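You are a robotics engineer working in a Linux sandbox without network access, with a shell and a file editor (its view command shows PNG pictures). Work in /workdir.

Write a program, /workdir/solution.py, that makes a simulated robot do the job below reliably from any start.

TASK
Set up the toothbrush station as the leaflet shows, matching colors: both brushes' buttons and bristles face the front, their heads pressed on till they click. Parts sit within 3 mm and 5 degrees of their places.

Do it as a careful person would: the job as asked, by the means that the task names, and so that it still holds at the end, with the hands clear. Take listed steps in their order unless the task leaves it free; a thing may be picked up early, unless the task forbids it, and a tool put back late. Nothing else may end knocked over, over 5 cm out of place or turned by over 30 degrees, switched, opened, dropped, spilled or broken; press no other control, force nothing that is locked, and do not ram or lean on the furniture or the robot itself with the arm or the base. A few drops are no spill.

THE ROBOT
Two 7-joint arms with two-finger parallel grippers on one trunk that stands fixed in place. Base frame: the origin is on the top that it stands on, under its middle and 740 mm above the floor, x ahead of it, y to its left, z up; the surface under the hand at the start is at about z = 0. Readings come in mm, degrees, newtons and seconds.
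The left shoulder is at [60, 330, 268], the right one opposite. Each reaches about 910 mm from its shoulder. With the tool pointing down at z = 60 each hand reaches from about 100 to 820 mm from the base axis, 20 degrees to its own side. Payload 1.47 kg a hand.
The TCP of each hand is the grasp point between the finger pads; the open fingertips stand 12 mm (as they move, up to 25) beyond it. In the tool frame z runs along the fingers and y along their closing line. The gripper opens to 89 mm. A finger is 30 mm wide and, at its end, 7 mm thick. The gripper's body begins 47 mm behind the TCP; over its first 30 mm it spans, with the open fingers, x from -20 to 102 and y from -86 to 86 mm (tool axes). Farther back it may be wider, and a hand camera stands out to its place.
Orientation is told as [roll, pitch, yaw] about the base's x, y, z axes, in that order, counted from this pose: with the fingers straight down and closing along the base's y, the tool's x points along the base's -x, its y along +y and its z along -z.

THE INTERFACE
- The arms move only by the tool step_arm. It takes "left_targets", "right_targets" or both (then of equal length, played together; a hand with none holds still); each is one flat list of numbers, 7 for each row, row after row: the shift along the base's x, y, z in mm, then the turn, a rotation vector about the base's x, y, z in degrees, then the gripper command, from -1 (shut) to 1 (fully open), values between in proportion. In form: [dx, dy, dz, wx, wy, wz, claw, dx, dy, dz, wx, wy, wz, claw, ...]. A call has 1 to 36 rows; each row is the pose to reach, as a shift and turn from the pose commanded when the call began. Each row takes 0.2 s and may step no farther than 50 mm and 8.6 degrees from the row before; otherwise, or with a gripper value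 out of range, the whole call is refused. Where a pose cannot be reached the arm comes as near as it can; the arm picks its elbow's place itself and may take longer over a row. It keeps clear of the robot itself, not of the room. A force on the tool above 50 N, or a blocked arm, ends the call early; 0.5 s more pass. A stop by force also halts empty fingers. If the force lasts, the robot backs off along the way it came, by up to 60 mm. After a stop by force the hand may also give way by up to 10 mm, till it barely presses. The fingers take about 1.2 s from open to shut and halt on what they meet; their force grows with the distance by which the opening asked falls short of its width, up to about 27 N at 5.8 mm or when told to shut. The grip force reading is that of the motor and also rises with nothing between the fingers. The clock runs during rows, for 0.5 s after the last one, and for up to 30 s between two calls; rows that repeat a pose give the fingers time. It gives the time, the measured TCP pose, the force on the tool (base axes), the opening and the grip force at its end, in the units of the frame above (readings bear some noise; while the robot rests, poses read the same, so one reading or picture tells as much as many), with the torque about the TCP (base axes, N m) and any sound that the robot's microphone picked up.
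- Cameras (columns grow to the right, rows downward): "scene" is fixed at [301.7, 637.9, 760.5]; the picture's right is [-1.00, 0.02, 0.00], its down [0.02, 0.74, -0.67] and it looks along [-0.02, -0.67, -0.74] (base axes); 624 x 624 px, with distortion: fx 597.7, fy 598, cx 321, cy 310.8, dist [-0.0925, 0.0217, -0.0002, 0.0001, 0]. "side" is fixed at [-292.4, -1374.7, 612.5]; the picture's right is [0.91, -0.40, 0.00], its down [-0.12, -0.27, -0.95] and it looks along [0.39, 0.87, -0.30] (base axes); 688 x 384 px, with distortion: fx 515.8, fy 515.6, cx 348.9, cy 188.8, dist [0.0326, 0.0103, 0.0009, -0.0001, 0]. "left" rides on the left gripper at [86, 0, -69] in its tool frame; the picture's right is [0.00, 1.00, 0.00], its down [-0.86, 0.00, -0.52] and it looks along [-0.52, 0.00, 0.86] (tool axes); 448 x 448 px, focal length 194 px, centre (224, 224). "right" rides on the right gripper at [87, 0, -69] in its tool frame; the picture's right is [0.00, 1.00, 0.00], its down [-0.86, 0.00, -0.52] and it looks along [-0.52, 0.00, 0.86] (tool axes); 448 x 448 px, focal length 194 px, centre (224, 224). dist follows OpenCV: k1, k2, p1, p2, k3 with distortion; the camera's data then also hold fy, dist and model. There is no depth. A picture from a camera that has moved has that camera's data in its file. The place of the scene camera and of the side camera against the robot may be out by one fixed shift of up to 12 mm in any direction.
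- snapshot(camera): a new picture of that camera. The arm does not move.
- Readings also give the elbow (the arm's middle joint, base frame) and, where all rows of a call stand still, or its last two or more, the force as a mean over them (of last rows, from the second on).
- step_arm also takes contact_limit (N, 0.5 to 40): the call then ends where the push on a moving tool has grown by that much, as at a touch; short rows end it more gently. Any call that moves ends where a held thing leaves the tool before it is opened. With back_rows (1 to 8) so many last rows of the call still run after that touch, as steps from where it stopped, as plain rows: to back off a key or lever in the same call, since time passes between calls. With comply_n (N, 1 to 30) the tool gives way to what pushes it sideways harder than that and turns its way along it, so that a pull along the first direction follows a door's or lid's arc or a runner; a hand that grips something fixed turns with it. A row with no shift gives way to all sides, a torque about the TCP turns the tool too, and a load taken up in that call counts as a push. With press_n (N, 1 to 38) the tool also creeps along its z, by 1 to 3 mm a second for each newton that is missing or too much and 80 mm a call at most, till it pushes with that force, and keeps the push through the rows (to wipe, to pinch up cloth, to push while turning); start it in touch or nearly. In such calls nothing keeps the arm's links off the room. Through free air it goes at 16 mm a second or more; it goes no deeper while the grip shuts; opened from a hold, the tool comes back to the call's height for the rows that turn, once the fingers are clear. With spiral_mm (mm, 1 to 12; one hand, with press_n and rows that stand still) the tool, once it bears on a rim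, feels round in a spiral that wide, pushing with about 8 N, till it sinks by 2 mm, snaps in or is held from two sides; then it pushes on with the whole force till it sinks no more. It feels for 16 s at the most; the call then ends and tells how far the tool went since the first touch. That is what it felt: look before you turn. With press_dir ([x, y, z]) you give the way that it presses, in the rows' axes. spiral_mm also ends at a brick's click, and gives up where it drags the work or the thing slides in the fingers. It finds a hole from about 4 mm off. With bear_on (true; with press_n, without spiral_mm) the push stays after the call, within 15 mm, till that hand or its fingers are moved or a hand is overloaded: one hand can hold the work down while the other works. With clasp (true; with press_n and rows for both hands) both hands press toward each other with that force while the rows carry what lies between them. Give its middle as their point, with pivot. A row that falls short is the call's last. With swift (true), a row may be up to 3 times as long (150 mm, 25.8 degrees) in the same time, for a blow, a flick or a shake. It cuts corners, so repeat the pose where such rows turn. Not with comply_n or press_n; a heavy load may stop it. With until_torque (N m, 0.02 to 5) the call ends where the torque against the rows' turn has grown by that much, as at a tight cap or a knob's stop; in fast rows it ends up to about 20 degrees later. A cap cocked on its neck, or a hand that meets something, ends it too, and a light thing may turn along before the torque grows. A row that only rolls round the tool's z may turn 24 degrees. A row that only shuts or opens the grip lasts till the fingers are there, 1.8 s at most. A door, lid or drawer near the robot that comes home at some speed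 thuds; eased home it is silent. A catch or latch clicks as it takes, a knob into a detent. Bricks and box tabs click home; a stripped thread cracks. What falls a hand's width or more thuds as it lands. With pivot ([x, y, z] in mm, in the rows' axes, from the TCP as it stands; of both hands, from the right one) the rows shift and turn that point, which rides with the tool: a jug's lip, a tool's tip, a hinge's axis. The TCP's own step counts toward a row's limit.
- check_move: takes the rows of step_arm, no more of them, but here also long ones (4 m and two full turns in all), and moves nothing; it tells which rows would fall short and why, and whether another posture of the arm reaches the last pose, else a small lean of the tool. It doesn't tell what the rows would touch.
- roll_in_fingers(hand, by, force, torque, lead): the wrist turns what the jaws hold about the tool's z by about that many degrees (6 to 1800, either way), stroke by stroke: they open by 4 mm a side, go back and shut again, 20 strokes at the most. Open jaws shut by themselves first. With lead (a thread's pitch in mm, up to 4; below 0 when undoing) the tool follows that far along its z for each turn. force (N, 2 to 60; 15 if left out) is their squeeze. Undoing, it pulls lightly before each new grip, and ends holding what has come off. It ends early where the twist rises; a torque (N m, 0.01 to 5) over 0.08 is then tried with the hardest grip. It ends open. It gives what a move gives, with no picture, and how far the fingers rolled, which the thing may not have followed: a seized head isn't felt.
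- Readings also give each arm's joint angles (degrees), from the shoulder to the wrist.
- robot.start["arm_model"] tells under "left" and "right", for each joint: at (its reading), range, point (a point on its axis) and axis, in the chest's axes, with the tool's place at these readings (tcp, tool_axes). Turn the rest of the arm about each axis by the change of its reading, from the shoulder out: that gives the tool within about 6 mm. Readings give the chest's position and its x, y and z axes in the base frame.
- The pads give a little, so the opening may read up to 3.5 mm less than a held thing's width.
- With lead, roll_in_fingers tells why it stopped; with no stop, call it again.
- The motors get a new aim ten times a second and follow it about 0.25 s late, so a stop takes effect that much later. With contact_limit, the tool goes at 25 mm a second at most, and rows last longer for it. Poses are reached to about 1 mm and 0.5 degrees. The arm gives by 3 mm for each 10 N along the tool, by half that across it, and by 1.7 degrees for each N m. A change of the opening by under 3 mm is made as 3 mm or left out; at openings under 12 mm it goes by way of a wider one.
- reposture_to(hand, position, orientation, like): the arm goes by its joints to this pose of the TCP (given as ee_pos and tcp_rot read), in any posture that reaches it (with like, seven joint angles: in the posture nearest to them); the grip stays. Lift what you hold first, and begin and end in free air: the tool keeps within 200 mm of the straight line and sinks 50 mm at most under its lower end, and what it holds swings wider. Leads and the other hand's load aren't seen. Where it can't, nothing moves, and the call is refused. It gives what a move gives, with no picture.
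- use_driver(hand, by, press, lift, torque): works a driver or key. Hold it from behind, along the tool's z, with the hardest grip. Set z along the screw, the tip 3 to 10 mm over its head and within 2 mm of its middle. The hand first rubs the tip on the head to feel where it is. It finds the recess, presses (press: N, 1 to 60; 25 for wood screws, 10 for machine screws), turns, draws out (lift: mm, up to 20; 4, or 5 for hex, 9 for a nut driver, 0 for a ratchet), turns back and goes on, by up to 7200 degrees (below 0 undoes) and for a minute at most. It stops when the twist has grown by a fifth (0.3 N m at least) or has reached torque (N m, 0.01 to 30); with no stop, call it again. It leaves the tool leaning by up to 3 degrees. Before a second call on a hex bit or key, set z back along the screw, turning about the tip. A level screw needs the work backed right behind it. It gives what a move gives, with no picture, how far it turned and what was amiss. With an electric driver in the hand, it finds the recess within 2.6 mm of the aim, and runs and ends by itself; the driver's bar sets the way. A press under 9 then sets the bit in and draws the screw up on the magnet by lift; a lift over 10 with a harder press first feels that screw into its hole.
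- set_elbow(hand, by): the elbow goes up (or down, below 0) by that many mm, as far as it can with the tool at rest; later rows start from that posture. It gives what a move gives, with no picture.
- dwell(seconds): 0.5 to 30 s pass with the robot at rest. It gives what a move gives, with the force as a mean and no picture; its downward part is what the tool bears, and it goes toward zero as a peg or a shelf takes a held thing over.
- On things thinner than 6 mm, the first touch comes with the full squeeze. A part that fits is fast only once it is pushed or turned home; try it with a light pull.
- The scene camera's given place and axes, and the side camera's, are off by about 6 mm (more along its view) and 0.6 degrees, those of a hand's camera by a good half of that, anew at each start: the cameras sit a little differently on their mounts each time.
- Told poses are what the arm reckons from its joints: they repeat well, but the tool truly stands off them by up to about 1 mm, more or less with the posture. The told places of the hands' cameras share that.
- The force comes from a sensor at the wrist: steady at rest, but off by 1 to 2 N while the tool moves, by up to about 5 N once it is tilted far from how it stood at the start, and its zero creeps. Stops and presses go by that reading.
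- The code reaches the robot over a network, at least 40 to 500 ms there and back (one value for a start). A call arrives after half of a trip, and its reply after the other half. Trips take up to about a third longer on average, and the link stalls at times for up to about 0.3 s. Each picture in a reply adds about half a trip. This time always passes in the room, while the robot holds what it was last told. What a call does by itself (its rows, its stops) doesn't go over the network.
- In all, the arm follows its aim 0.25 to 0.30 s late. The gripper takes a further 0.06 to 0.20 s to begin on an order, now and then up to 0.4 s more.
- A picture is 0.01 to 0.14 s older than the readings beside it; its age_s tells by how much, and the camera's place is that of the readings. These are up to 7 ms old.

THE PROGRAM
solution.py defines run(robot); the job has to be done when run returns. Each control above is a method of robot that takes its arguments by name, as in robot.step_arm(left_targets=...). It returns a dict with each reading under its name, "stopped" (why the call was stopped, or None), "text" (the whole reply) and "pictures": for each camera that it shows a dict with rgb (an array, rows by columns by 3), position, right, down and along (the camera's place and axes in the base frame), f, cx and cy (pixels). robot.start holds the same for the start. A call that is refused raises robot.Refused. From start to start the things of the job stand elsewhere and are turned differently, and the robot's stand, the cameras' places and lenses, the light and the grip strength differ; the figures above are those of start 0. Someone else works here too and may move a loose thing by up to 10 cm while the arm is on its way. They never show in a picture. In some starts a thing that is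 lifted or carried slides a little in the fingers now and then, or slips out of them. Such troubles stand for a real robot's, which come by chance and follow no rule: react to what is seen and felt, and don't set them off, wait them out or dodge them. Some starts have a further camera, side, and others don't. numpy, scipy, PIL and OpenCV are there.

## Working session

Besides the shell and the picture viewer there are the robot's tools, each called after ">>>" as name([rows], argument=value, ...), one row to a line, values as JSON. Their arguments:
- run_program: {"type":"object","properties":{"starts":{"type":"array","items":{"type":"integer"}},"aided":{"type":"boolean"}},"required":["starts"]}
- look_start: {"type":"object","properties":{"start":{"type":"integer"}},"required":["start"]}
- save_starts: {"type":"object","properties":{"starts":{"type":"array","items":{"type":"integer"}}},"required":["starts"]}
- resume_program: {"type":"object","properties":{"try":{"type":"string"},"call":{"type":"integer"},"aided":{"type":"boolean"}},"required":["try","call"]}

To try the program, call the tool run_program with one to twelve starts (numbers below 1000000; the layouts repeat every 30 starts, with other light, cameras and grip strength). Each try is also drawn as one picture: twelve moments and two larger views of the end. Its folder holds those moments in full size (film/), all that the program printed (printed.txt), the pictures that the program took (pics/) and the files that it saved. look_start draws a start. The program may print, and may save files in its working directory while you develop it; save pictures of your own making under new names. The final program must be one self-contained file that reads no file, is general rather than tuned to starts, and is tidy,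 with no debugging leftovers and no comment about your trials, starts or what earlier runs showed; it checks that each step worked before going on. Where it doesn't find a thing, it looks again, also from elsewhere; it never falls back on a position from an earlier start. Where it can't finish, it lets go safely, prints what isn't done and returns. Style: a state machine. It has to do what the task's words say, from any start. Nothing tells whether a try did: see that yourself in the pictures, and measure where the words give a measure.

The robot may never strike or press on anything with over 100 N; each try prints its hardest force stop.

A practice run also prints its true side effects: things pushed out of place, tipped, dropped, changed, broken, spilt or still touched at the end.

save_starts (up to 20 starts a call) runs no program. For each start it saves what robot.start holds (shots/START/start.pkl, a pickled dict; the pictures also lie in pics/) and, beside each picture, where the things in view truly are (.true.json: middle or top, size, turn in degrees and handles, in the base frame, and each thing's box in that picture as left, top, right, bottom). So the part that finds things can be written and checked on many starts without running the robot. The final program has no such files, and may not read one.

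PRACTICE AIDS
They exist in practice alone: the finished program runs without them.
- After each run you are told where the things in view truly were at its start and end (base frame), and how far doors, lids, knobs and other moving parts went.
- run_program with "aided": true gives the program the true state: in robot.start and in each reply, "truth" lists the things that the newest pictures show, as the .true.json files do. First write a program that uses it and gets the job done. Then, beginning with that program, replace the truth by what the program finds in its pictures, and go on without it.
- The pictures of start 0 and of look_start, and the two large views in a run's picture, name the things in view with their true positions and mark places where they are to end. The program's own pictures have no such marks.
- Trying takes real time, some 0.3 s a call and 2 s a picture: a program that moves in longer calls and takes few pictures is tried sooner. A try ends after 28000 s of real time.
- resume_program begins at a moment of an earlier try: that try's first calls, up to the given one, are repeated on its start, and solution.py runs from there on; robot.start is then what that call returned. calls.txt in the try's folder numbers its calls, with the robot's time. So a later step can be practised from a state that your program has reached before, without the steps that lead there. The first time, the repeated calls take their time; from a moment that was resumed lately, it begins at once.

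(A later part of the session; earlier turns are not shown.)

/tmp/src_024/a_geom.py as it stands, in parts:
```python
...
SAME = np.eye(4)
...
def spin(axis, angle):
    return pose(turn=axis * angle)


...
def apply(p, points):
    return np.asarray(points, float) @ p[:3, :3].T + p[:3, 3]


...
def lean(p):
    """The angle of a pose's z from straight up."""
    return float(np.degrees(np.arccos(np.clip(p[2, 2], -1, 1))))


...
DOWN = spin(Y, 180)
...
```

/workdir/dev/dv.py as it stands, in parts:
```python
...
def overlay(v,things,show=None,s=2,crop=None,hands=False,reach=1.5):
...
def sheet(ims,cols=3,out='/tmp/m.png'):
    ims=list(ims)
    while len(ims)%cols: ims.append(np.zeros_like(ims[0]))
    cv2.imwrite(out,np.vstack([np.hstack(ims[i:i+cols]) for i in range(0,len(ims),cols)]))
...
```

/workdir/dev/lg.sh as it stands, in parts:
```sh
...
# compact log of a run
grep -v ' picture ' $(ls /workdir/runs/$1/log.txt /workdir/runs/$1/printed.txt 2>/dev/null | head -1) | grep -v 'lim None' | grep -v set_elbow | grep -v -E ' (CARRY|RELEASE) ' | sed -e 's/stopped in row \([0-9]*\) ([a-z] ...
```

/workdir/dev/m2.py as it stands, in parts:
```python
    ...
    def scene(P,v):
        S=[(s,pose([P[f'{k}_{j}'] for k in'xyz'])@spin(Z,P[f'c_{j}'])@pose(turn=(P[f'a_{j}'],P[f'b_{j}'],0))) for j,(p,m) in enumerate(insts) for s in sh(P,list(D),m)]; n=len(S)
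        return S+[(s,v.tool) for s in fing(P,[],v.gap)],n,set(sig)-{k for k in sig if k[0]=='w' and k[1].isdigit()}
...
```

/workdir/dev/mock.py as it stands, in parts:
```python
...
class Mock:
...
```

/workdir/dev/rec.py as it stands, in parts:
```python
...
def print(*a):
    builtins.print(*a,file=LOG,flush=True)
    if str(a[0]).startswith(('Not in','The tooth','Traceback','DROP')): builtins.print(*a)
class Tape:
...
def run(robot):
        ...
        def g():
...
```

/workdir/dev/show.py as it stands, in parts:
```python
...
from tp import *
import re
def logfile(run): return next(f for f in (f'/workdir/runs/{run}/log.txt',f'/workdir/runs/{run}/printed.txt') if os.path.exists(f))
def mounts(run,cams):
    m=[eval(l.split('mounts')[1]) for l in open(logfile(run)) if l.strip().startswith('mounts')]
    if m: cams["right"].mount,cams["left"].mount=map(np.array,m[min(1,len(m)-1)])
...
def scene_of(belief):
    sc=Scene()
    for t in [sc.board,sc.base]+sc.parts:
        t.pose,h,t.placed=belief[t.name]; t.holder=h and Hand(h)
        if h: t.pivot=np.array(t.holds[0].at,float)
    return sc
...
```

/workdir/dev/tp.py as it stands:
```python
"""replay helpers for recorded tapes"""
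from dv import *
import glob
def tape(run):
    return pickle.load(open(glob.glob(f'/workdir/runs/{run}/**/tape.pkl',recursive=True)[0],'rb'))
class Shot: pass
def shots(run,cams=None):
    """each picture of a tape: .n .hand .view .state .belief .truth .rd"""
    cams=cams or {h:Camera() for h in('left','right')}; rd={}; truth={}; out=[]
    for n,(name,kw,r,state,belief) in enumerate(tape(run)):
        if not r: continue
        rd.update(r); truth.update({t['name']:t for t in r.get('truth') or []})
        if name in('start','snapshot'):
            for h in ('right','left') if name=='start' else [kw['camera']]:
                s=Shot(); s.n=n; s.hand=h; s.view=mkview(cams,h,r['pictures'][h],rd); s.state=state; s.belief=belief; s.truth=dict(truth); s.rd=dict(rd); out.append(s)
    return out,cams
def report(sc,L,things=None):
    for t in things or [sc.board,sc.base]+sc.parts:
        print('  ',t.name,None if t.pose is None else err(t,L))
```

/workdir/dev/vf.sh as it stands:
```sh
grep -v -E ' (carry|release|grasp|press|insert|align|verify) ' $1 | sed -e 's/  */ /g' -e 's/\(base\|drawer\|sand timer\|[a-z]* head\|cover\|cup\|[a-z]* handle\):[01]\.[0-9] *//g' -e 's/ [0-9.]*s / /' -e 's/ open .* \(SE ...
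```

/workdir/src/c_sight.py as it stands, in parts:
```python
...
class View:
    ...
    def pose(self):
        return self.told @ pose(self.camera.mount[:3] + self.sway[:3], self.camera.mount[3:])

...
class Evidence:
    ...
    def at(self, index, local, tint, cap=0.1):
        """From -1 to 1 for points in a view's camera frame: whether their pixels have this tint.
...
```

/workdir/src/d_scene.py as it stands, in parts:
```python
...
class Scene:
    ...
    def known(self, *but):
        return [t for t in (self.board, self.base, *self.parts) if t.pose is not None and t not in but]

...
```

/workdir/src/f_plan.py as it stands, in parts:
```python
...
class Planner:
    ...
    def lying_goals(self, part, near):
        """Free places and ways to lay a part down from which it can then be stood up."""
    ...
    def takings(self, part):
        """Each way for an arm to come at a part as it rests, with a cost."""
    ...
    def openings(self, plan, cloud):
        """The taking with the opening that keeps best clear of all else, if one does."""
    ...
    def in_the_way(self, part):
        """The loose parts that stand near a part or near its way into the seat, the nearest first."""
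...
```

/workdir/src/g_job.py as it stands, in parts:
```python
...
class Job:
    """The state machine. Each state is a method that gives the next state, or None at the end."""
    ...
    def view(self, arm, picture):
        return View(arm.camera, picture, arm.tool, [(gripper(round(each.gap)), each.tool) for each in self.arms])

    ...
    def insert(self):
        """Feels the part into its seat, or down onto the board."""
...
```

View /workdir/runs/025_start47/film.png

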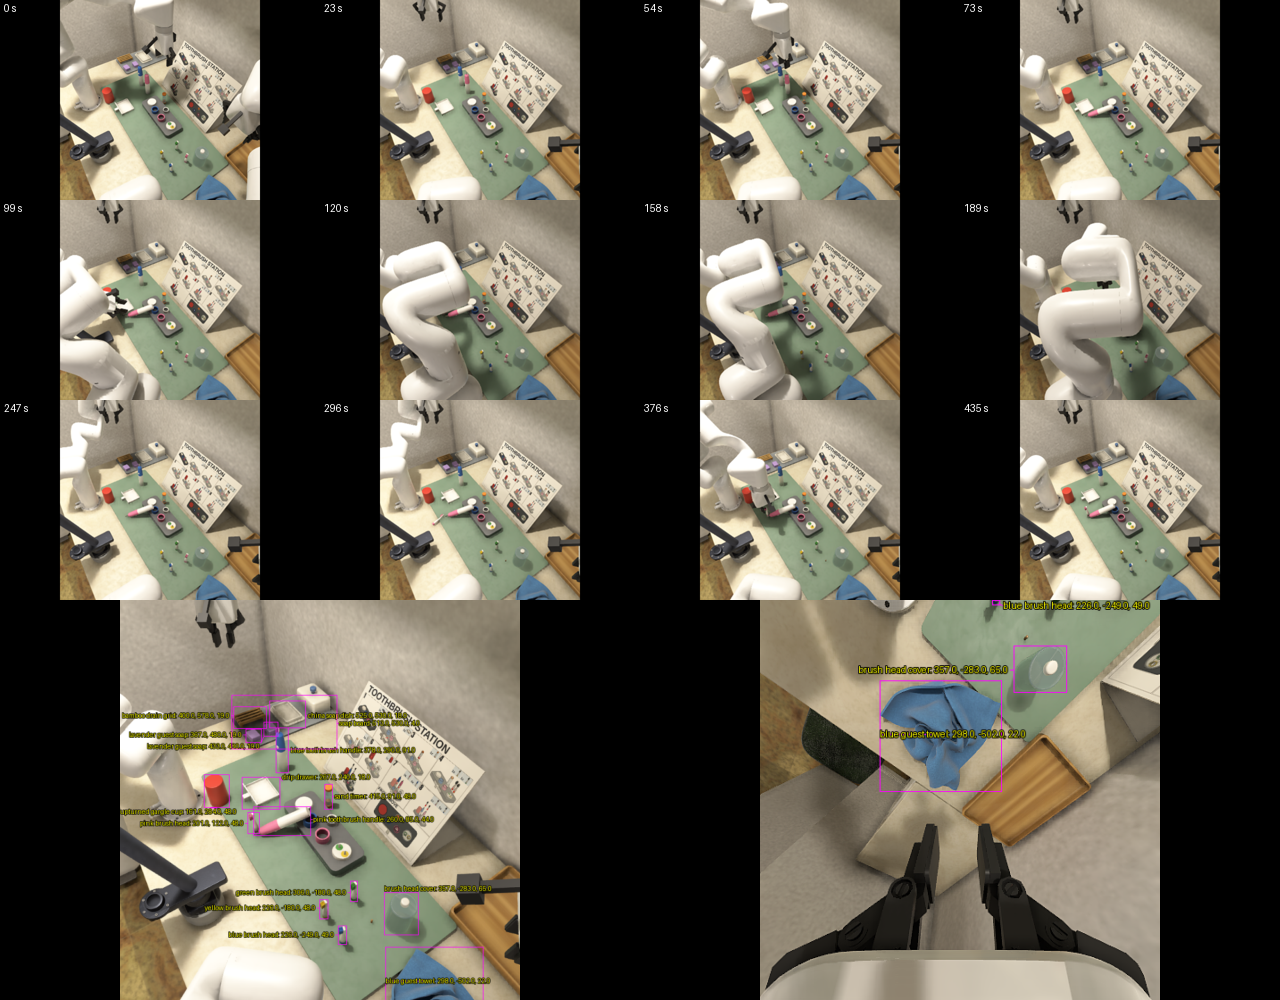

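```bash
cd /workdir/dev; awk '/ 85 +393 CHOOSE/,/ 111 +451 CHOOSE/' ../runs/025_start47/log.txt | grep -v 'check' | cut -c1-210 | head -30; awk '/ 85 +393 CHOOSE/,/ 111 +451 CHOOSE/' ../runs/025_start47/log.txt | grep 'check' | cut -c1-260 | head -8;  awk '/ 213 +665 CHOOSE/,/ 222 +679 CHOOSE/' ../runs/025_start47/log.txt | cut -c1-210 | head -20; awk '/ 305 +813 CHOOSE/,/ 316 +834 CHOOSE/' ../runs/025_start47/log.txt | cut -c1-210 | head -12
```

```text
   85   393 CHOOSE    1.3s pink handle right hold z66 pick [  -7.9  -54.9 -207.   297.9  375.2] place [ -58.    15.5 -105.   172.4  448.8] open 44 rel 42 ASIDE
      #51 r rows 16 lim None at [171.0, 98.8, 117.2] [-25.0, 51.3, 140.9] miss [-0.1 -0.1 -0.2] F [0.4, -0.1, 0.3] gap 44.4 elb 525 J7 155  
      #52 picture right 
   93   403 APPROACH  0.1s pink handle err [-0.4  1.2  0. ] yaw -27.2 lean 113.0/113 | base err [-0.4 -0.3  0.4] yaw -0.1 lean 0.3/0
        fits pink handle:0.96/397 pink handle:0.97/400 pink handle:0.96/405 pink handle:0.96/400
   93   406 CHOOSE    1.1s pink handle right hold z66 pick [ -12.1  -52.9 -206.8  296.8  392.1] place [ -52.    30.  -120.   180.4  453.4] open 44 rel 42 ASIDE
      #54 r rows 10 lim None at [174.1, 106.7, 119.2] [-18.2, 52.2, 144.4] miss [ 0.  -0.3  0.2] F [0.3, -0.1, 0.3] gap 44.4 elb 517 J7 148  
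      #55 picture right 
      #56 r rows 3 lim None at [179.9, 111.1, 117.1] [-13.5, 52.4, 146.7] miss [-24.9   3.   17.3] F [0.3, -0.1, 0.1] gap 44.4 elb 511 J7 144  
   99   412 APPROACH  0.3s pink handle err [-0.4  1.2  0.1] yaw -20.6 lean 113.0/113 | base err [-0.4 -0.3  0.4] yaw -0.1 lean 0.3/0
        fits pink handle:0.98/400 pink handle:0.97/397 pink handle:0.97/401 pink handle:0.97/402 base:0.88/1189 base:0.89/1189
   99   412 RECOVER   0.0s 
      #64 r rows 30 lim None at [330.1, -469.9, 379.7] [0.0, -0.1, -50.0] miss [ 0.1  0.1 -0.3] F [-0.1, -0.1, 0.2] gap 44.4 elb 286 J7 -60  
  111   451 CHOOSE    6.7s drawer right hold z10 pick [ -0.1   0.3  -0.   79.4 448.5] place [  0.   -0.    0.   74.2 516.4] open 32 rel 30 ASIDE
      #57 check right hand would fall short: row 1, 2, 3, 4 (row 1: the arm would meet the other arm; short by 98.0 mm and 3.0 degrees; another posture of the arm reaches the last pose)
      #58 check right hand would fall short: row 1, 2, 3, 4, 5, 6 (row 1: the arm would meet the other arm; short by 111.0 mm and 18.0 degrees; another posture of the arm reaches the last pose)
      #59 check right hand would fall short: row 1, 2, 3, 4, 5 (row 1: the arm would meet the other arm; short by 106.0 mm and 3.0 degrees; another posture of the arm reaches the last pose)
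      #60 check right hand would fall short: row 1, 2, 3, 4, 10 (row 1: the arm would meet the other arm; short by 98.0 mm and 3.0 degrees; another posture of the arm reaches the last pose)
      #61 check right hand would fall short: row 1, 2, 3, 4, 5 (row 1: the arm would meet the other arm; short by 111.0 mm and 18.0 degrees; another posture of the arm reaches the last pose)
      #62 check right hand would fall short: row 5, 6, 7, 8, 9, 10, 11, 12, 13 (row 5: the arm would meet the robot's body; short by 8.0 mm and 113.0 degrees; another posture of the arm reaches the last pose)
      #63 check right hand would fall short: row 5, 6, 7, 8, 9, 10, 11, 13 (row 5: the arm would meet the other arm; short by 10.0 mm and 144.0 degrees; another posture of the arm reaches the last pose)
  213   665 CHOOSE    1.0s pink handle right hold z66 pick [ -18.9  -49.9 -206.3  295.3  418.4] place [  58.    15.5 -255.   308.1  262.5] open 44 rel 42 ASIDE
      #126 r rows 30 lim None at [177.3, 117.1, 120.2] [-7.4, 53.0, 150.0] miss [-0.1 -0.7  0.2] F [0.4, -0.2, 0.5] gap 44.0 elb 506 J7 152  
      #127 picture right 
      #128 r rows 5 lim None at [191.8, 128.9, 115.3] [5.4, 53.0, 156.9] miss [-19.5   8.2  16.1] F [0.4, -0.3, 0.4] gap 44.0 elb 484 J7 144  
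  222   677 APPROACH  0.4s pink handle err [-0.2  0.7 -0.1] yaw 124.3 lean 113.3/113 | base err [ 0.1 -0.7  0. ] yaw -0.1 lean 0.5/0
        fits pink handle:0.92/407 pink handle:0.92/406 pink handle:0.91/408 pink handle:0.90/411 base:0.91/1044 base:0.91/1040
  222   677 RECOVER   0.0s 
  222   679 CHOOSE    0.6s pink handle right hold z66 pick [ -14.6  -52.1 -206.7  296.3  401.8] place [  52.    30.  -240.   288.3  299.6] open 44 rel 42 ASIDE
  305   813 CHOOSE    1.1s pink head left hold z16 pick [-16.1  59.8   6.   33.3 283.3] place [ 20.   -0.   90.  155.8 250.8] open 30 rel 28 ASIDE
      #170 l rows 13 lim None at [229.6, 146.9, 79.4] [-16.2, 60.7, -3.5] miss [-0.3 -0.6 -0.1] F [0.4, 0.2, 2.4] gap 30.0 elb 465 J7 -143  
      #171 picture left 
      #172 l rows 4 lim None at [215.8, 138.8, 70.5] [-16.3, 59.1, -4.0] miss [16.  -0.7  7.7] F [0.7, 0.4, 2.1] gap 30.0 elb 465 J7 -143 stopped in row 4 (left hand): the arm was blocked (forearm on something 
  311   822 APPROACH  0.3s pink head err [ 0.9 -0.3  0.2] yaw 51.9 lean 81.7/82 | base err [ 0.3 -0.7 -0. ] yaw -0.2 lean 0.3/0
        fits pink head:0.80/217 pink head:0.82/221 pink head:0.82/220 pink head:0.79/220 base:0.36/6 base:0.44/8
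  311   822 RECOVER   0.0s 
      #173 l rows 19 lim None at [329.3, 470.6, 379.2] [-0.2, 0.1, 50.3] miss [-0.7  0.6 -0.8] F [0.2, 0.1, 0.0] gap 30.0 elb 472 J7 -118  
  316   834 CHOOSE    0.9s pink head right hold z16 pick [ -6.8  51.5  16.3  44.  485.3] place [ 21.2 -21.2  45.   40.8 302.3] open 30 rel 28 ASIDE
```

```bash
cd /workdir/dev; for r in 33 39 43; do echo == $r; grep -v -E '^ +(#|fits)' ../runs/025_start$r/log.txt | grep -v -E ' (CARRY|RELEASE|GRASP|INSERT|LOSE) ' | grep -v -E '^ {8}[a-z]' | sed -e 's/ | base err [^|]*lean [0-9./]* *\(|\|$\)/ \1/' -e 's/  */ /g' -e 's/ open .* \(SEAT\|ASIDE\)/ \1/' | cut -c1-130; done
```

```text
== 33
 0 1 FIND_STATION 0.7s 
 42 201 SURVEY 11.0s 
 42 275 CHOOSE 1.2s sand timer left hold z68 pick [ -0. 0. 120. 117.6 303.8] place [ -0.1 0.3 0. 39.9 417.3] SEAT
 61 321 APPROACH 0.3s sand timer err [0.3 0.2 0.1] lean 0.1/0 
DROP sand timer from [432.1 324.4 248.4]
 73 364 RECOVER 0.0s 
 FORGET sand timer
 74 366 CHOOSE 0.0s 
 88 390 FIND 0.7s 
 88 397 CHOOSE 2.0s sand timer left hold z45 pick [-20. 0.1 270. 257.2 309.4] place [-19.4 -4.9 285.1 317.8 341.6] SEAT
 99 411 APPROACH 0.3s sand timer err [ 0.9 -0.1 0. ] lean 0.1/1 
 111 434 ALIGN 0.3s sand timer err [ 1. -4.7 -1.8] lean 2.1/0 | in hand [-4. 0.5 3.3] [-0. 2.3 -0.7]
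 116 446 BACK_OFF 0.0s 
 116 447 ALIGN 0.3s sand timer err [ 1.3 -4.3 -2. ] lean 0.5/2 | in hand [-4. 0.4 3.1] [ 0. 2.5 -0.8]
 121 459 BACK_OFF 0.0s 
 126 472 VERIFY 0.2s sand timer err [-0.5 -1.2 -0.4] lean 1.2/0 | off [-0.2 2.2 0.9 0. ] placed True
 137 484 CHOOSE 0.2s yellow head right hold z68 pick [ -0.2 0.1 -90.7 125.9 198.3] place [ -0.1 0.3 -90. 126.3 356.2] SEAT
 144 495 APPROACH 0.3s yellow head err [-0.1 0.2 -0. ] yaw -0.4 lean 0.3/0 
DROP yellow head from [ 276.1 -179.4 128.6]
 154 510 RECOVER 0.0s 
 FORGET yellow head
 155 512 CHOOSE 0.0s 
 169 535 FIND 0.9s 
 169 537 CHOOSE 0.1s yellow head right hold z68 pick [ -0.1 0. -93.5 128.7 198.3] place [ -0. 0.5 -89.9 126. 357.3] SEAT
 177 546 APPROACH 0.3s yellow head err [-0.1 0.5 -0.7] yaw -1.3 lean 0.2/1 
 185 557 ALIGN 0.3s yellow head err [ 0.6 0.7 -1.7] yaw 0.3 lean 1.3/1 | in hand [ 1.3 -0. 0.6] [-0.2 -1.1 -0.1]
 193 571 VERIFY 0.2s yellow head err [ 0.2 -0.5 -0.5] yaw 0.4 lean 0.9/1 | off [0.1 1.9 1.2 0.3] placed True
 193 571 CHOOSE 0.0s 
Not in place: drawer, green head, cover, cup, pink handle, blue handle, blue head, pink head
 198 577 FINISH 0.0s 
== 39
 0 1 FIND_STATION 0.6s 
 35 170 SURVEY 10.4s 
 50 247 CHOOSE 0.3s green head right hold z68 pick [ -0.1 0.1 -90.7 124.9 288.1] place [ -0. 0.1 -90.1 133.8 401. ] SEAT
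 57 291 APPROACH 0.3s green head err [-0.4 0.1 -1. ] yaw -0.7 lean 0.2/0 
DROP green head from [ 355.9 -129.5 126.8]
 65 333 RECOVER 0.0s 
 FORGET green head
 66 335 CHOOSE 0.0s 
 78 356 FIND 0.9s 
 78 358 CHOOSE 0.2s green head right hold z68 pick [ -0.1 -0.1 -103.5 138. 288.2] place [ -0.1 0.1 -90.1 133.9 401.4] SEAT
 84 367 APPROACH 0.4s green head err [-0.3 0.1 -0.9] yaw -1.4 lean 0.5/1 
 91 383 ALIGN 0.3s green head err [ 0.4 0.1 -1.4] yaw -1.1 lean 0.9/0 | in hand [0.7 0.6 0.4] [ 0.1 -0.6 -0.2]
 98 399 VERIFY 0.3s green head err [-0.5 0. -0.4] yaw -0.1 lean 0.6/0 | off [0. 1.2 0.5 0. ] placed True
 103 410 CHOOSE 1.1s cup left hold z68 pick [-10.1 17.3 30. 14.4 184.1] place [-10. 17.5 29.9 46.4 371.6] SEAT
 108 418 APPROACH 0.2s cup err [0.7 1.3 0.1] lean 0.2/0 
DROP cup from [297. 266.4 158.4]
 119 437 RECOVER 0.0s 
 FORGET cup
 120 440 CHOOSE 0.0s 
 131 459 FIND 1.3s 
 131 462 CHOOSE 0.5s cup left hold z48 pick [-44.9 15.6 70.8 37.6 312.3] place [ 11.6 -43.2 14.9 67.5 199. ] SEAT
 139 472 APPROACH 0.3s cup err [0. 0.5 0.4] lean 92.5/92 
 151 496 ALIGN 0.2s cup err [ 0.2 -0.2 -0.1] lean 0.8/1 | in hand [-0.7 1. 1.4] [-0.7 -1.1 0.3]
 158 507 VERIFY 0.2s cup err [-0.6 -0.7 -0.7] lean 0.4/0 | off [-0.3 1. 0.2 0. ] placed True
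 158 507 CHOOSE 0.0s 
Not in place: drawer, sand timer, yellow head, cover, pink handle, blue handle, blue head, pink head
 161 512 FINISH 0.0s 
== 43
 0 1 FIND_STATION 0.6s 
 39 182 SURVEY 10.9s 
 55 274 CHOOSE 0.5s cover right hold z104 pick [ -0. 0. -0. 25.6 374.2] place [ -0.1 0.2 0. 42.2 406.7] SEAT
 62 319 APPROACH 0.3s cover err [-0.1 0.3 -0.6] lean 0.1/0 
DROP cover from [399.5 -21.6 199.6]
 72 360 RECOVER 0.0s 
 FORGET cover
 73 363 CHOOSE 0.0s 
 84 381 FIND 0.9s 
 91 391 CHOOSE 0.2s blue handle left hold z128 pick [ -0.2 -0.1 19.4 17.6 318.5] place [ -0.2 0.1 -0.1 35.3 352.1] SEAT
 96 400 APPROACH 0.4s blue handle err [ 0.3 0.2 -0.9] yaw -0.6 lean 0.2/0 
DROP blue handle from [428.2 340.1 205.3]
 107 417 RECOVER 0.0s 
 FORGET blue handle
 108 419 CHOOSE 0.0s 
 120 438 FIND 0.8s 
 120 440 CHOOSE 0.2s blue handle left hold z128 pick [ -0.1 0. 20.2 18.6 318.8] place [ -0.2 0.1 -0.1 35.3 352.1] SEAT
 129 453 APPROACH 0.4s blue handle err [ 0. -0.4 -0.2] yaw 0.2 lean 0.2/0 
 140 472 RECOVER 0.0s 
 FORGET blue handle
 141 474 CHOOSE 0.0s 
 FORGET sand timer
 152 493 FIND 2.4s 
 152 493 CHOOSE 0.0s 
 170 519 FIND 1.1s 
 170 522 CHOOSE 0.9s blue handle left hold z128 pick [-28.5 9.9 254. 241.2 220.5] place [-52. 30. 60. 32.1 465.7] ASIDE
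 179 533 APPROACH 0.4s blue handle err [ 0.6 -2.3 -1.3] yaw -31.3 lean 90.2/90 
 179 535 CHOOSE 0.5s blue handle left hold z128 pick [-29.2 7.8 253.3 239.9 211.1] place [-52. 30. 60. 32.1 466.1] ASIDE
 185 543 APPROACH 0.4s blue handle err [ 0.6 -2.3 -1.5] yaw -28.9 lean 90.3/90 
 199 566 ALIGN 0.3s blue handle err [-0. -0.5 -1.8] yaw -79.2 lean 0.6/1 | in hand [-0.9 0.4 -0.7] [0.1 0.2 0.4]
 205 579 VERIFY 0.2s blue handle err [ 0.2 -0.3 -1. ] yaw -77.9 lean 0.1/0 | off [-27.1 272.1 0.1 31. ] placed False
 205 581 CHOOSE 0.2s blue handle left hold z128 pick [ -0.1 0.1 31.1 24.2 295. ] place [ 0. 0.2 0.1 35.7 354.8] SEAT
 210 586 APPROACH 0.1s blue handle err [ 0.6 -0.3 -1.1] yaw -28.4 lean 0.2/0 
 210 586 CHOOSE 0.2s blue handle left hold z128 pick [ -0.2 -0.1 80.6 73.5 294. ] place [ 0. 0.2 0.1 35.7 354.8] SEAT
 214 590 APPROACH 0.2s blue handle err [ 0.5 -0.6 -1.2] yaw -0.8 lean 0.2/0 
 214 592 CHOOSE 0.3s blue handle left hold z128 pick [ -0.2 -0. 108.2 101.2 294.3] place [ 0. 0.2 0.1 35.7 354.8] SEAT
 219 599 APPROACH 0.4s blue handle err [ 0.3 -0.6 -1.3] yaw -0.8 lean 0.1/0 
 232 621 ALIGN 0.3s blue handle err [ 0.4 -0.8 -1.1] yaw 0.4 lean 0.3/0 | in hand [-0.6 -0.9 -0.2] [-0.1 -0.1 -1. ]
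 240 635 VERIFY 0.3s blue handle err [-0. 0. -0.2] yaw 0.3 lean 0.3/0 | off [-0.2 0.8 0.3 0.3] placed True
 240 635 CHOOSE 0.0s 
Not in place: drawer, sand timer, yellow head, green head, cup, pink handle, blue head, pink head
 244 642 FINISH 0.0s 
```

```bash
cd /workdir/dev; tail -qn1 /tmp/h_*.log | cut -c1-250; python - <<'E'
from tp import *
T=tape('025_start47'); r=T[172][2]; print(r['stopped']); print(r['left_joint angles'], r['left_elbow'])
st=T[0][2]; am=st['arm_model']['left']; print({k:np.array(v).round(1).tolist() for k,v in am.items()})
E
```

```text
START 16 mbsd 2 ok [] sim 896 pics 147 calls 282 cpu 64 
START 24 mbsd 2 BAD [('cup', array([-26. , 141.9,   0. ,   0. ])), ('blue head', array([-172.6,  329.4,    0. ,    8.3])), ('pink head', array([-172.6,  240.2,    0. ,   11.7]))] sim 1278 pics 218 calls 360 cpu 170 
START 2 msd 1 BAD [('green head', array([-23.6,  73. ,  90. ,  15.3])), ('cover', array([-26., 204.,   0.,   0.])), ('cup', array([-26. , 275.8,   0. ,   0. ])), ('pink handle', array([-26. , 225.1,   0. ,  25. ])), ('blue handle', array([-26. , 244.
START 4 mbsd 2 BAD [('green head', array([-27.5, 130.9,  90. ,  47.1])), ('cover', array([225.6, 403.8,   0.2,   0. ])), ('cup', array([-26. , 168.2,   0. ,   0. ])), ('pink handle', array([-26. , 225.1,   0. ,  25. ])), ('blue handle', array([-26. ,
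stopped in row 4 (left hand): the arm was blocked (forearm on something outside); the commanded pose is now the measured one
[130.3, -44.0, -112.1, 140.8, -1.7, 70.9, -142.6] [238.0, 464.1, 465.0]Traceback (most recent call last):
  File "<stdin>", line 3, in <module>
numpy._core._exceptions._UFuncOutputCastingError: Cannot cast ufunc 'multiply' output from dtype('float64') to dtype('bool') with casting rule 'same_kind'
```

```bash
cd /workdir/dev; python - <<'E'
from tp import *
T=tape('025_start47'); r=T[172][2]
st=T[0][2]; am=st['arm_model']['left']
for k,v in am.items(): print(k,v)
C=np.array(st['chest position']); q=np.array(r['left_joint angles'])-am['at']; P=SAME
for a,p,ax in zip(q,am['point'],am['axis']):
    print(apply(P,p)+C, P[:3,:3]@ax); P=P@pose(p)@spin(np.array(ax),a)@pose(-np.array(p))
print(apply(P,am['tcp'])+C, r['left_ee_pos'])
E
bash vf.sh /tmp/h_2_msd_1.log | tail -75
```

```text
at [64.71, -12.32, -34.86, 118.92, -7.36, 71.25, -147.2]
range [[-175.0, 175.0], [-116.0, 118.0], [-175.0, 175.0], [-3.0, 181.0], [-175.0, 175.0], [-95.0, 178.0], [-175.0, 175.0]]
point [[60.0, 330.0, 0.0], [60.0, 330.0, 0.0], [33.3, 386.5, 286.3], [78.4, 361.3, 295.5], [377.1, 180.3, 259.0], [377.1, 180.3, 259.0], [441.1, 138.9, 162.2]]
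axis [[0.0, 0.0, -1.0], [0.9042, 0.4272, 0.0], [0.0911, -0.1929, -0.977], [0.5034, 0.8554, -0.1219], [-0.7962, 0.514, 0.3192], [0.5423, 0.8402, -0.0005], [-0.0017, 0.0017, 1.0]]
slides [False, False, False, False, False, False, False]
tcp [441.4, 138.7, 12.4]
tool_axes [[-1.0, 0.0007, -0.0017], [0.0007, 1.0, -0.0017], [0.0017, -0.0017, -1.0]]
[ 60.  330.1 267.9] [ 0.  0. -1.]
[ 60.  330.1 267.9] [ 0.8 -0.6  0. ]
[191.6 485.3 478.7] [-0.4 -0.5 -0.7]
[237.9 464.7 465. ] [ 0.1  0.8 -0.6]
[384.5 241.4 237. ] [-0.2  0.7  0.7]
[384.5 241.4 237. ] [ 0.2  0.8 -0.6]
[341.9 172.7 144.1] [0.8 0.2 0.5]
[215.9 139.3  70.3] [215.8, 138.8, 70.5]
 0 find_station 
 42 survey 
 42 choose drawer left hold z10 pick [ 0. 0.1 0. 53.2 168.1] ASIDE
 53 approach 
 MOCK set down drawer
 71 choose drawer right hold z10 pick [ -0. 0.2 0. 59.7 271.5] SEAT
 78 approach 
 102 choose sand timer left hold z68 pick [ 0. -0. 0. 16.2 366.3] SEAT
 108 approach 
 130 choose yellow head right hold z68 pick [ -0.1 0. -89.9 115. 174.4] SEAT
 136 approach 
 MOCK moved green head [ 322.1 -178.9 47.4]
 151 choose cover right hold z104 pick [ -0. 0.2 -15. 27.3 293.6] ASIDE
 156 approach 
 156 choose cover right hold z104 pick [ 0. 0. -15. 27.4 292.5] ASIDE
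 168 find 
 168 choose green head right hold z68 pick [ -0. -0. -104. 134.4 235.3] SEAT
 175 approach 
 MOCK slip green head [ 388.9 -187.6 17. ]
 183 recover 
 184 lose 
 184 choose green head right hold z68 pick [ -0. 0. -180. 280.3 576.5] SEAT
 198 find 
 198 choose cover right hold z104 pick [ 0. 0. -15. 27.4 292.5] ASIDE
 207 approach 
 MOCK set down cover
 221 choose cover right hold z104 pick [ 0. -0.1 -15. 17.6 359. ] ASIDE
 226 approach 
 238 choose cover right hold z104 pick [ -0. -0.1 -15. 17.7 359. ] ASIDE
 243 approach 
 256 choose cover right hold z104 pick [ 0.1 -0.1 -15. 17.7 359.1] ASIDE
 261 approach 
 273 choose cover right hold z104 pick [ 0. -0.1 -15. 17.7 358.4] ASIDE
 278 approach 
 291 choose cover right hold z104 pick [ 0. -0.1 -15. 17.6 359. ] ASIDE
 296 approach 
 308 choose cover right hold z104 pick [ -0. -0.1 -15. 17.5 359. ] ASIDE
 313 approach 
 326 choose cover right hold z104 pick [ -0. -0.1 -15.1 17.8 359.5] ASIDE
 331 approach 
 343 choose cover right hold z104 pick [ 0. -0.1 -15. 17.7 359.9] ASIDE
 348 approach 
 360 choose cover right hold z104 pick [ 0. -0.1 -15. 17.7 359.2] ASIDE
 365 approach 
 378 choose cover right hold z104 pick [ -0. -0.1 -15. 17.6 359. ] ASIDE
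 383 approach 
 395 choose cover right hold z104 pick [ 0. -0.1 -15. 17.6 358.9] ASIDE
 400 approach 
 413 choose cover right hold z104 pick [ -0. -0.1 -15. 17.6 358.5] ASIDE
 418 approach 
 430 choose cover right hold z104 pick [ 0. -0.1 -15. 17.6 359. ] ASIDE
 435 approach 
 447 choose cover right hold z104 pick [ -0. -0.1 -15. 17.7 358.2] ASIDE
Not in place: green head, cover, cup, pink handle, blue handle, blue head, pink head
 451 finish 
START 2 msd 1 BAD [('green head', array([-23.6, 73. , 90. , 15.3])), ('cover', array([-26., 204., 0., 0.])), (
```

```bash
cd /workdir/dev; awk '$1>=183 && $1<=245' /tmp/h_2_msd_1.log | cut -c1-260; echo; bash vf.sh /tmp/h_4_mbsd_2.log | tail -62 | head -50
```

```text
  183 recover    0.0s 
  184 lose       0.0s 
  184 choose     0.0s green head right hold z68 pick [  -0.     0.  -180.   280.3  576.5] place [ -0.1   0.1 -90.1 123.5 340.6] open 30 rel 28 SEAT
  198 find       1.4s base:0.5 drawer:0.5 sand timer:0.8 yellow head:0.7 green head:0.7 cover:0.7 cup:0.3 pink handle:0.3 blue handle:0.3 blue head:0.2 pink head:0.1
  198 choose     8.4s cover right hold z104 pick [  0.    0.  -15.   27.4 292.5] place [ -0.   -0.  -15.   17.8 359.7] open 34 rel 32 ASIDE
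  207 approach   0.3s 
  211 grasp      0.0s 
  214 carry      0.0s 
  215 align      0.2s 
  217 insert     0.0s 
  220 release    0.0s 
  221 verify     0.1s 
  221 choose     7.1s cover right hold z104 pick [  0.   -0.1 -15.   17.6 359. ] place [ -0.   -0.  -15.   17.8 359.7] open 34 rel 32 ASIDE
  226 approach   0.2s 
  229 grasp      0.0s 
  232 carry      0.0s 
  232 align      0.2s 
  234 insert     0.0s 
  238 release    0.0s 
  238 verify     0.1s 
  238 choose     7.0s cover right hold z104 pick [ -0.   -0.1 -15.   17.7 359. ] place [ -0.   -0.  -15.   17.8 359.7] open 34 rel 32 ASIDE
  243 approach   0.2s 

 231 approach 
 MOCK slide green head [-1.7 0. 4.3] -0.6
 MOCK slip green head [ 336.4 -184. 15.1]
 237 recover 
 239 lose 
 239 choose green head right hold z68 pick [ -0. 0. -180. 280.3 576.5] SEAT
 253 find base:2.0 drawer:2.0 sand timer:2.1 yellow head:2.2 green head:3.4 cover:2.0 
 253 choose cover right hold z104 pick [ -0.1 0. -15. 20.7 293.7] ASIDE
 262 approach 
 MOCK set down cover
 275 choose cover right hold z104 pick [ -0. -0.1 -15. 16.7 321.1] ASIDE
 280 approach 
 293 choose cover right hold z104 pick [ -0. -0.1 -15. 16.6 320.4] ASIDE
 298 approach 
 310 choose cover right hold z104 pick [ -0. -0.1 -15. 16.6 319.9] ASIDE
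 315 approach 
 328 choose cover right hold z104 pick [ -0. -0.1 -15. 16.6 320.8] ASIDE
 333 approach 
 345 choose cover right hold z104 pick [ 0.1 -0.1 -15. 16.6 320.8] ASIDE
 350 approach 
 363 choose cover right hold z104 pick [ -0.1 -0.1 -15. 16.6 320.4] ASIDE
 368 approach 
 380 choose cover right hold z104 pick [ -0. -0.1 -15. 16.7 320.8] ASIDE
 385 approach 
 398 choose cover right hold z104 pick [ -0. -0.1 -15. 16.6 321.2] ASIDE
 403 approach 
 409 choose cover right hold z104 pick [ -0. 0. -180. 280.3 576.5] ASIDE
 421 find base:2.0 drawer:2.0 sand timer:2.1 yellow head:2.2 green head:3.4 cover:-- 
 421 choose cover right hold z104 pick [ -0. 0. -180. 280.3 576.5] ASIDE
 462 find green head:2.0 cover:-- 
 468 choose green head right hold z68 pick [ -9.7 -11.6 -42.8 77.3 221.1] ASIDE
 MOCK COLLISION held cover hits green head
 MOCK COLLISION floor
 474 approach 
 474 choose green head right hold z16 pick [ -1.2 0.9 -43. 75.5 238.7] ASIDE
 MOCK COLLISION held cover hits green head
 MOCK COLLISION floor
 478 approach 
 478 choose green head right hold z16 pick [ -0. 0. -180. 280.3 576.5] ASIDE
 MOCK COLLISION held cover hits green head
 491 find green head:-- cover:-- pink head:--
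 491 choose green head right hold z16 pick [ -0. 0. -180. 280.3 576.5] ASIDE
 507 find base:2.2 drawer:2.2 sand timer:2.2 yellow head:2.0 green head:3.3 cover:-- blue head:-- pink head:--
 507 choose green head right hold z16 pick [-64.1 59.2 -44.1 83.2 590.9] ASIDE
 523 find base:2.2 drawer:2.2 sand timer:2.2 yellow head:2.0 green head:3.3 cover:-- blue head:-- 
 523 choose green head right hold z16 pick [-64.1 59.2 -44.1 83.2 590.9] ASIDE
 564 find green head:3.3 cover:-- 
 564 choose cup left hold z68 pick [ 0. 0. 15. 13.9 150.1] ASIDE
 573 approach 
 MOCK set down cup
```

```bash
cd /workdir/dev; export OMP_NUM_THREADS=1; cat > /tmp/dbg1.py <<'E'
import sys; sys.path.insert(0,'/workdir/dev')
from mock import *
m=Mock(2,'msd',1,False); job=Job(m)
class Stop(Exception): pass
f=job.planner.next_step
def ns(part):
    if m.t>215:
        P=job.planner; print(part.name, part.centre, lean(part.pose), part.pose[:3,2]); b,n=P.in_the_way(part); print([x.name for x in b],[(x.name,x.centre) for x in n])
        pickle.dump({t.name:(t.pose,t.placed) for t in job.scene.known()},open('/tmp/st1.pkl','wb'))
        cloud=P.cloud(job.scene.known(part))
        tk=sorted(P.takings(part),key=lambda x:x[0]); print(len(tk))
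        ok=[(round(c),p.arm.name,p.hold.at[2],round(lean(part.pose@p.grip@DOWN))) for c,p in tk if list(P.openings(p,cloud))]; print(ok[:20])
        print(len(P.lying_goals(part,part.centre)))
        raise Stop
    return f(part)
job.planner.next_step=ns
try: job.run()
except Stop: pass
E
python /tmp/dbg1.py
```

```text
green head [ 388.7 -187.    16.7] 88.32639669365531 [-1.  -0.3  0. ]
[] [('cover', array([ 477.7, -311. ,   63.3])), ('cup', array([202. , 256.3,  48.6])), ('pink handle', array([428.1, 160.2,  91. ])), ('blue handle', array([428.1, 240.3,  91. ])), ('blue head', array([ 275.9, -298.9,   47.3])), ('pink head', array([ 356. , -301. ,   47.2]))]
64
[]
13
```

```bash
cd /workdir/dev; export OMP_NUM_THREADS=1; python - <<'E'
from tp import *
import os
for d in sorted(glob.glob('/workdir/runs/0[12]*')):
    run=os.path.basename(d)
    try: T=tape(run)
    except Exception as e: continue
    if len(T[0])!=5: continue
    k=0; out=[]; last=None
    for n,(name,kw,r,state,b) in enumerate(T):
        if state=='grasp' and last!='grasp': k+=1; g=r
        last=state
        if name=='step_arm' and r and r['stopped'] and 'force on the tool changed' not in r['stopped'] and 'blocked' not in r['stopped']:
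            h='left' if 'left_targets' in kw else 'right'
            out.append((k,state,len(kw[h+'_targets'])//7,r['stopped'][:60],np.round(np.array(r[h+'_ee_pos'])-g[h+'_ee_pos']).tolist(),round(r['time_s']-g['time_s'])))
    print(run,k,'grasps',*out,sep='\n    ' if out else ' ')
E
```

```text
015_start0 0 grasps
015_start9 0 grasps
016_start0 1 grasps
016_start9 0 grasps
017_start0 7 grasps
017_start9 14 grasps
018_start0 0 grasps
019_start32
    9
    grasps
    (2, 'carry', 13, 'stopped in row 11 (right hand): the held thing left the tool', [-53.0, 162.0, 31.0], 101)
019_start37
    5
    grasps
    (3, 'carry', 8, 'stopped in row 6 (left hand): the held thing left the tool; ', [-10.0, -29.0, 25.0], 5)
019_start48
    19
    grasps
    (6, 'carry', 17, 'stopped in row 11 (right hand): the held thing left the tool', [-32.0, 83.0, 120.0], 6)
019_start51 13 grasps
024_start62 14 grasps
024_start67 13 grasps
024_start72 13 grasps
024_start78 7 grasps
025_start33 4 grasps
025_start39 4 grasps
025_start43
    5
    grasps
    (3, 'carry', 23, 'stopped in row 19 (left hand): the held thing left the tool;', [-48.0, -240.0, 172.0], 6)
025_start47 8 grasps
```

```bash
cd /workdir/dev; export OMP_NUM_THREADS=1; awk '/ 99 +411 APPROACH/,/ 126 +472 VERIFY/' ../runs/025_start33/log.txt | cut -c1-230; sed -i 's/^import re$/import re, os/' show.py
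```

```text
   99   411 APPROACH  0.3s sand timer err [ 0.9 -0.1  0. ] lean 0.1/1 | base err [0.2 0.1 0.2] yaw 0.0 lean 0.3/0
        fits sand timer:0.75/241 sand timer:0.75/241 base:0.46/65 base:0.50/56 sand timer:0.71/296 sand timer:0.70/296
      #52 l rows 14 lim 6 at [433.2, 329.9, 66.8] [-0.2, -20.3, -89.9] miss [ 0.3 -0.2 -0.5] F [0.1, -0.2, 0.0] gap 36.0 elb 559 J7 56  
      #53 l rows 1 lim None at [433.3, 330.2, 67.0] [-0.1, -20.3, -89.9] miss [ 0.4  0.1 -0.3] F [0.3, -0.3, 0.0] gap 20.7 elb 559 J7 56  
  105   419 GRASP     0.0s sand timer err [0.3 0.2 0.2] lean 0.1/0 | base err [0.2 0.1 0.2] yaw 0.0 lean 0.3/0
      #54 l rows 26 lim None at [428.2, 24.8, 139.1] [-0.4, -20.3, -74.9] miss [-0.2 -0.2 -0.5] F [0.4, -0.4, -0.2] gap 20.7 elb 560 J7 120  
  111   432 CARRY     0.1s 
      #55 picture left 
  111   434 ALIGN     0.3s sand timer err [ 1.  -4.7 -1.8] lean 2.1/0 | base err [0.2 0.1 0.2] yaw 0.0 lean 0.3/0 | in hand [-4.   0.5  3.3] [-0.   2.3 -0.7]
        fits base:0.90/1173 base:0.91/1171 sand timer:0.78/240 sand timer:0.82/250 sand timer:0.83/244
      #56 l rows 15 lim 6 at [427.0, 30.6, 109.7] [0.2, -22.0, -75.8] miss [ 0.7  0.3 19.3] F [0.4, 0.1, 0.9] gap 20.7 elb 557 J7 114 stopped in row 12 (left hand): the force on the tool changed by as much as was asked; the  
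  115   443 INSERT    0.0s sand timer err [ 2.1 -4.5 -1.9] lean 0.3/2 | base err [0.2 0.1 0.2] yaw 0.0 lean 0.3/0 | out 14.3
      #57 l rows 3 lim None at [426.4, 30.9, 141.4] [-0.2, -22.3, -75.7] miss [-0.2  0.5  0. ] F [0.3, -0.5, -0.4] gap 20.7 elb 562 J7 113  
  116   446 BACK_OFF  0.0s 
      #58 picture left 
  116   447 ALIGN     0.3s sand timer err [ 1.3 -4.3 -2. ] lean 0.5/2 | base err [0.2 0.1 0.2] yaw 0.0 lean 0.3/0 | in hand [-4.   0.4  3.1] [ 0.   2.5 -0.8]
        fits base:0.91/1172 base:0.91/1172 sand timer:0.81/244 sand timer:0.81/247 sand timer:0.81/242
      #59 l rows 14 lim 6 at [426.6, 31.2, 109.7] [0.1, -22.6, -75.7] miss [ 0.3  0.8 19.5] F [-0.2, 0.3, 1.3] gap 20.7 elb 557 J7 112 stopped in row 11 (left hand): the force on the tool changed by as much as was asked; the  
  120   455 INSERT    0.0s sand timer err [ 1.7 -5.1 -1.7] lean 0.3/2 | base err [0.2 0.1 0.2] yaw 0.0 lean 0.3/0 | out 14.5
      #60 l rows 2 lim None at [426.6, 30.6, 114.4] [0.0, -22.6, -75.8] miss [ 0.1  0.2 -0.3] F [0.1, -0.4, -0.6] gap 20.7 elb 558 J7 112  
  121   459 BACK_OFF  0.0s 
      #61 l rows 8 lim 6 at [426.7, 27.7, 107.0] [0.1, -22.8, -75.8] miss [-0.1 -0.9 16.8] F [0.5, -1.8, -0.8] gap 20.7 elb 556 J7 113 stopped in row 5 (left hand): the force on the tool changed by as much as was asked; the c 
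  123   464 INSERT    0.0s sand timer err [ 1.8 -4.6 -2.4] lean 0.4/2 | base err [0.2 0.1 0.2] yaw 0.0 lean 0.3/0 | out 11.8
      #62 l rows 1 lim None at [427.0, 28.2, 107.5] [0.4, -22.4, -75.9] miss [ 0.1 -0.5  0.5] F [0.2, -0.4, -0.1] gap 36.0 elb 556 J7 114  
      #63 l rows 5 lim None at [420.1, 55.7, 174.4] [-0.1, -22.5, -75.6] miss [0.1 0.6 0.7] F [0.3, -0.4, -0.1] gap 36.0 elb 564 J7 109  
  126   470 RELEASE   0.0s 
      #64 picture left 
  126   472 VERIFY    0.2s sand timer err [-0.5 -1.2 -0.4] lean 1.2/0 | base err [0.2 0.1 0.2] yaw 0.0 lean 0.3/0 | off [-0.2  2.2  0.9  0. ] placed True
```

```bash
cd /workdir/dev; export OMP_NUM_THREADS=1; cat > /tmp/crop.py <<'E'
import sys; sys.path.insert(0,'/workdir/dev')
from show import *
run=sys.argv[1]; S,cams=shots(run); mounts(run,cams); ims=[]
box=eval(sys.argv[3]) if len(sys.argv)>3 else (150,120,300,300)
for s in S:
    if s.n in eval(sys.argv[2]):
        sc=scene_of(s.belief); k=4
        raw=np.ascontiguousarray(cv2.resize(s.view.rgb[::-1,::-1,::-1].astype(np.uint8),None,fx=k,fy=k,interpolation=cv2.INTER_CUBIC))
        for im in (raw,overlay(s.view,sc.known(),s=k)): ims.append(im[box[1]*k:box[3]*k,box[0]*k:box[2]*k])
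sheet(ims,min(4,len(ims)))
E
cp /tmp/crop.py crop.py; python crop.py 025_start33 "[55]"
```

```text
(no output)
```

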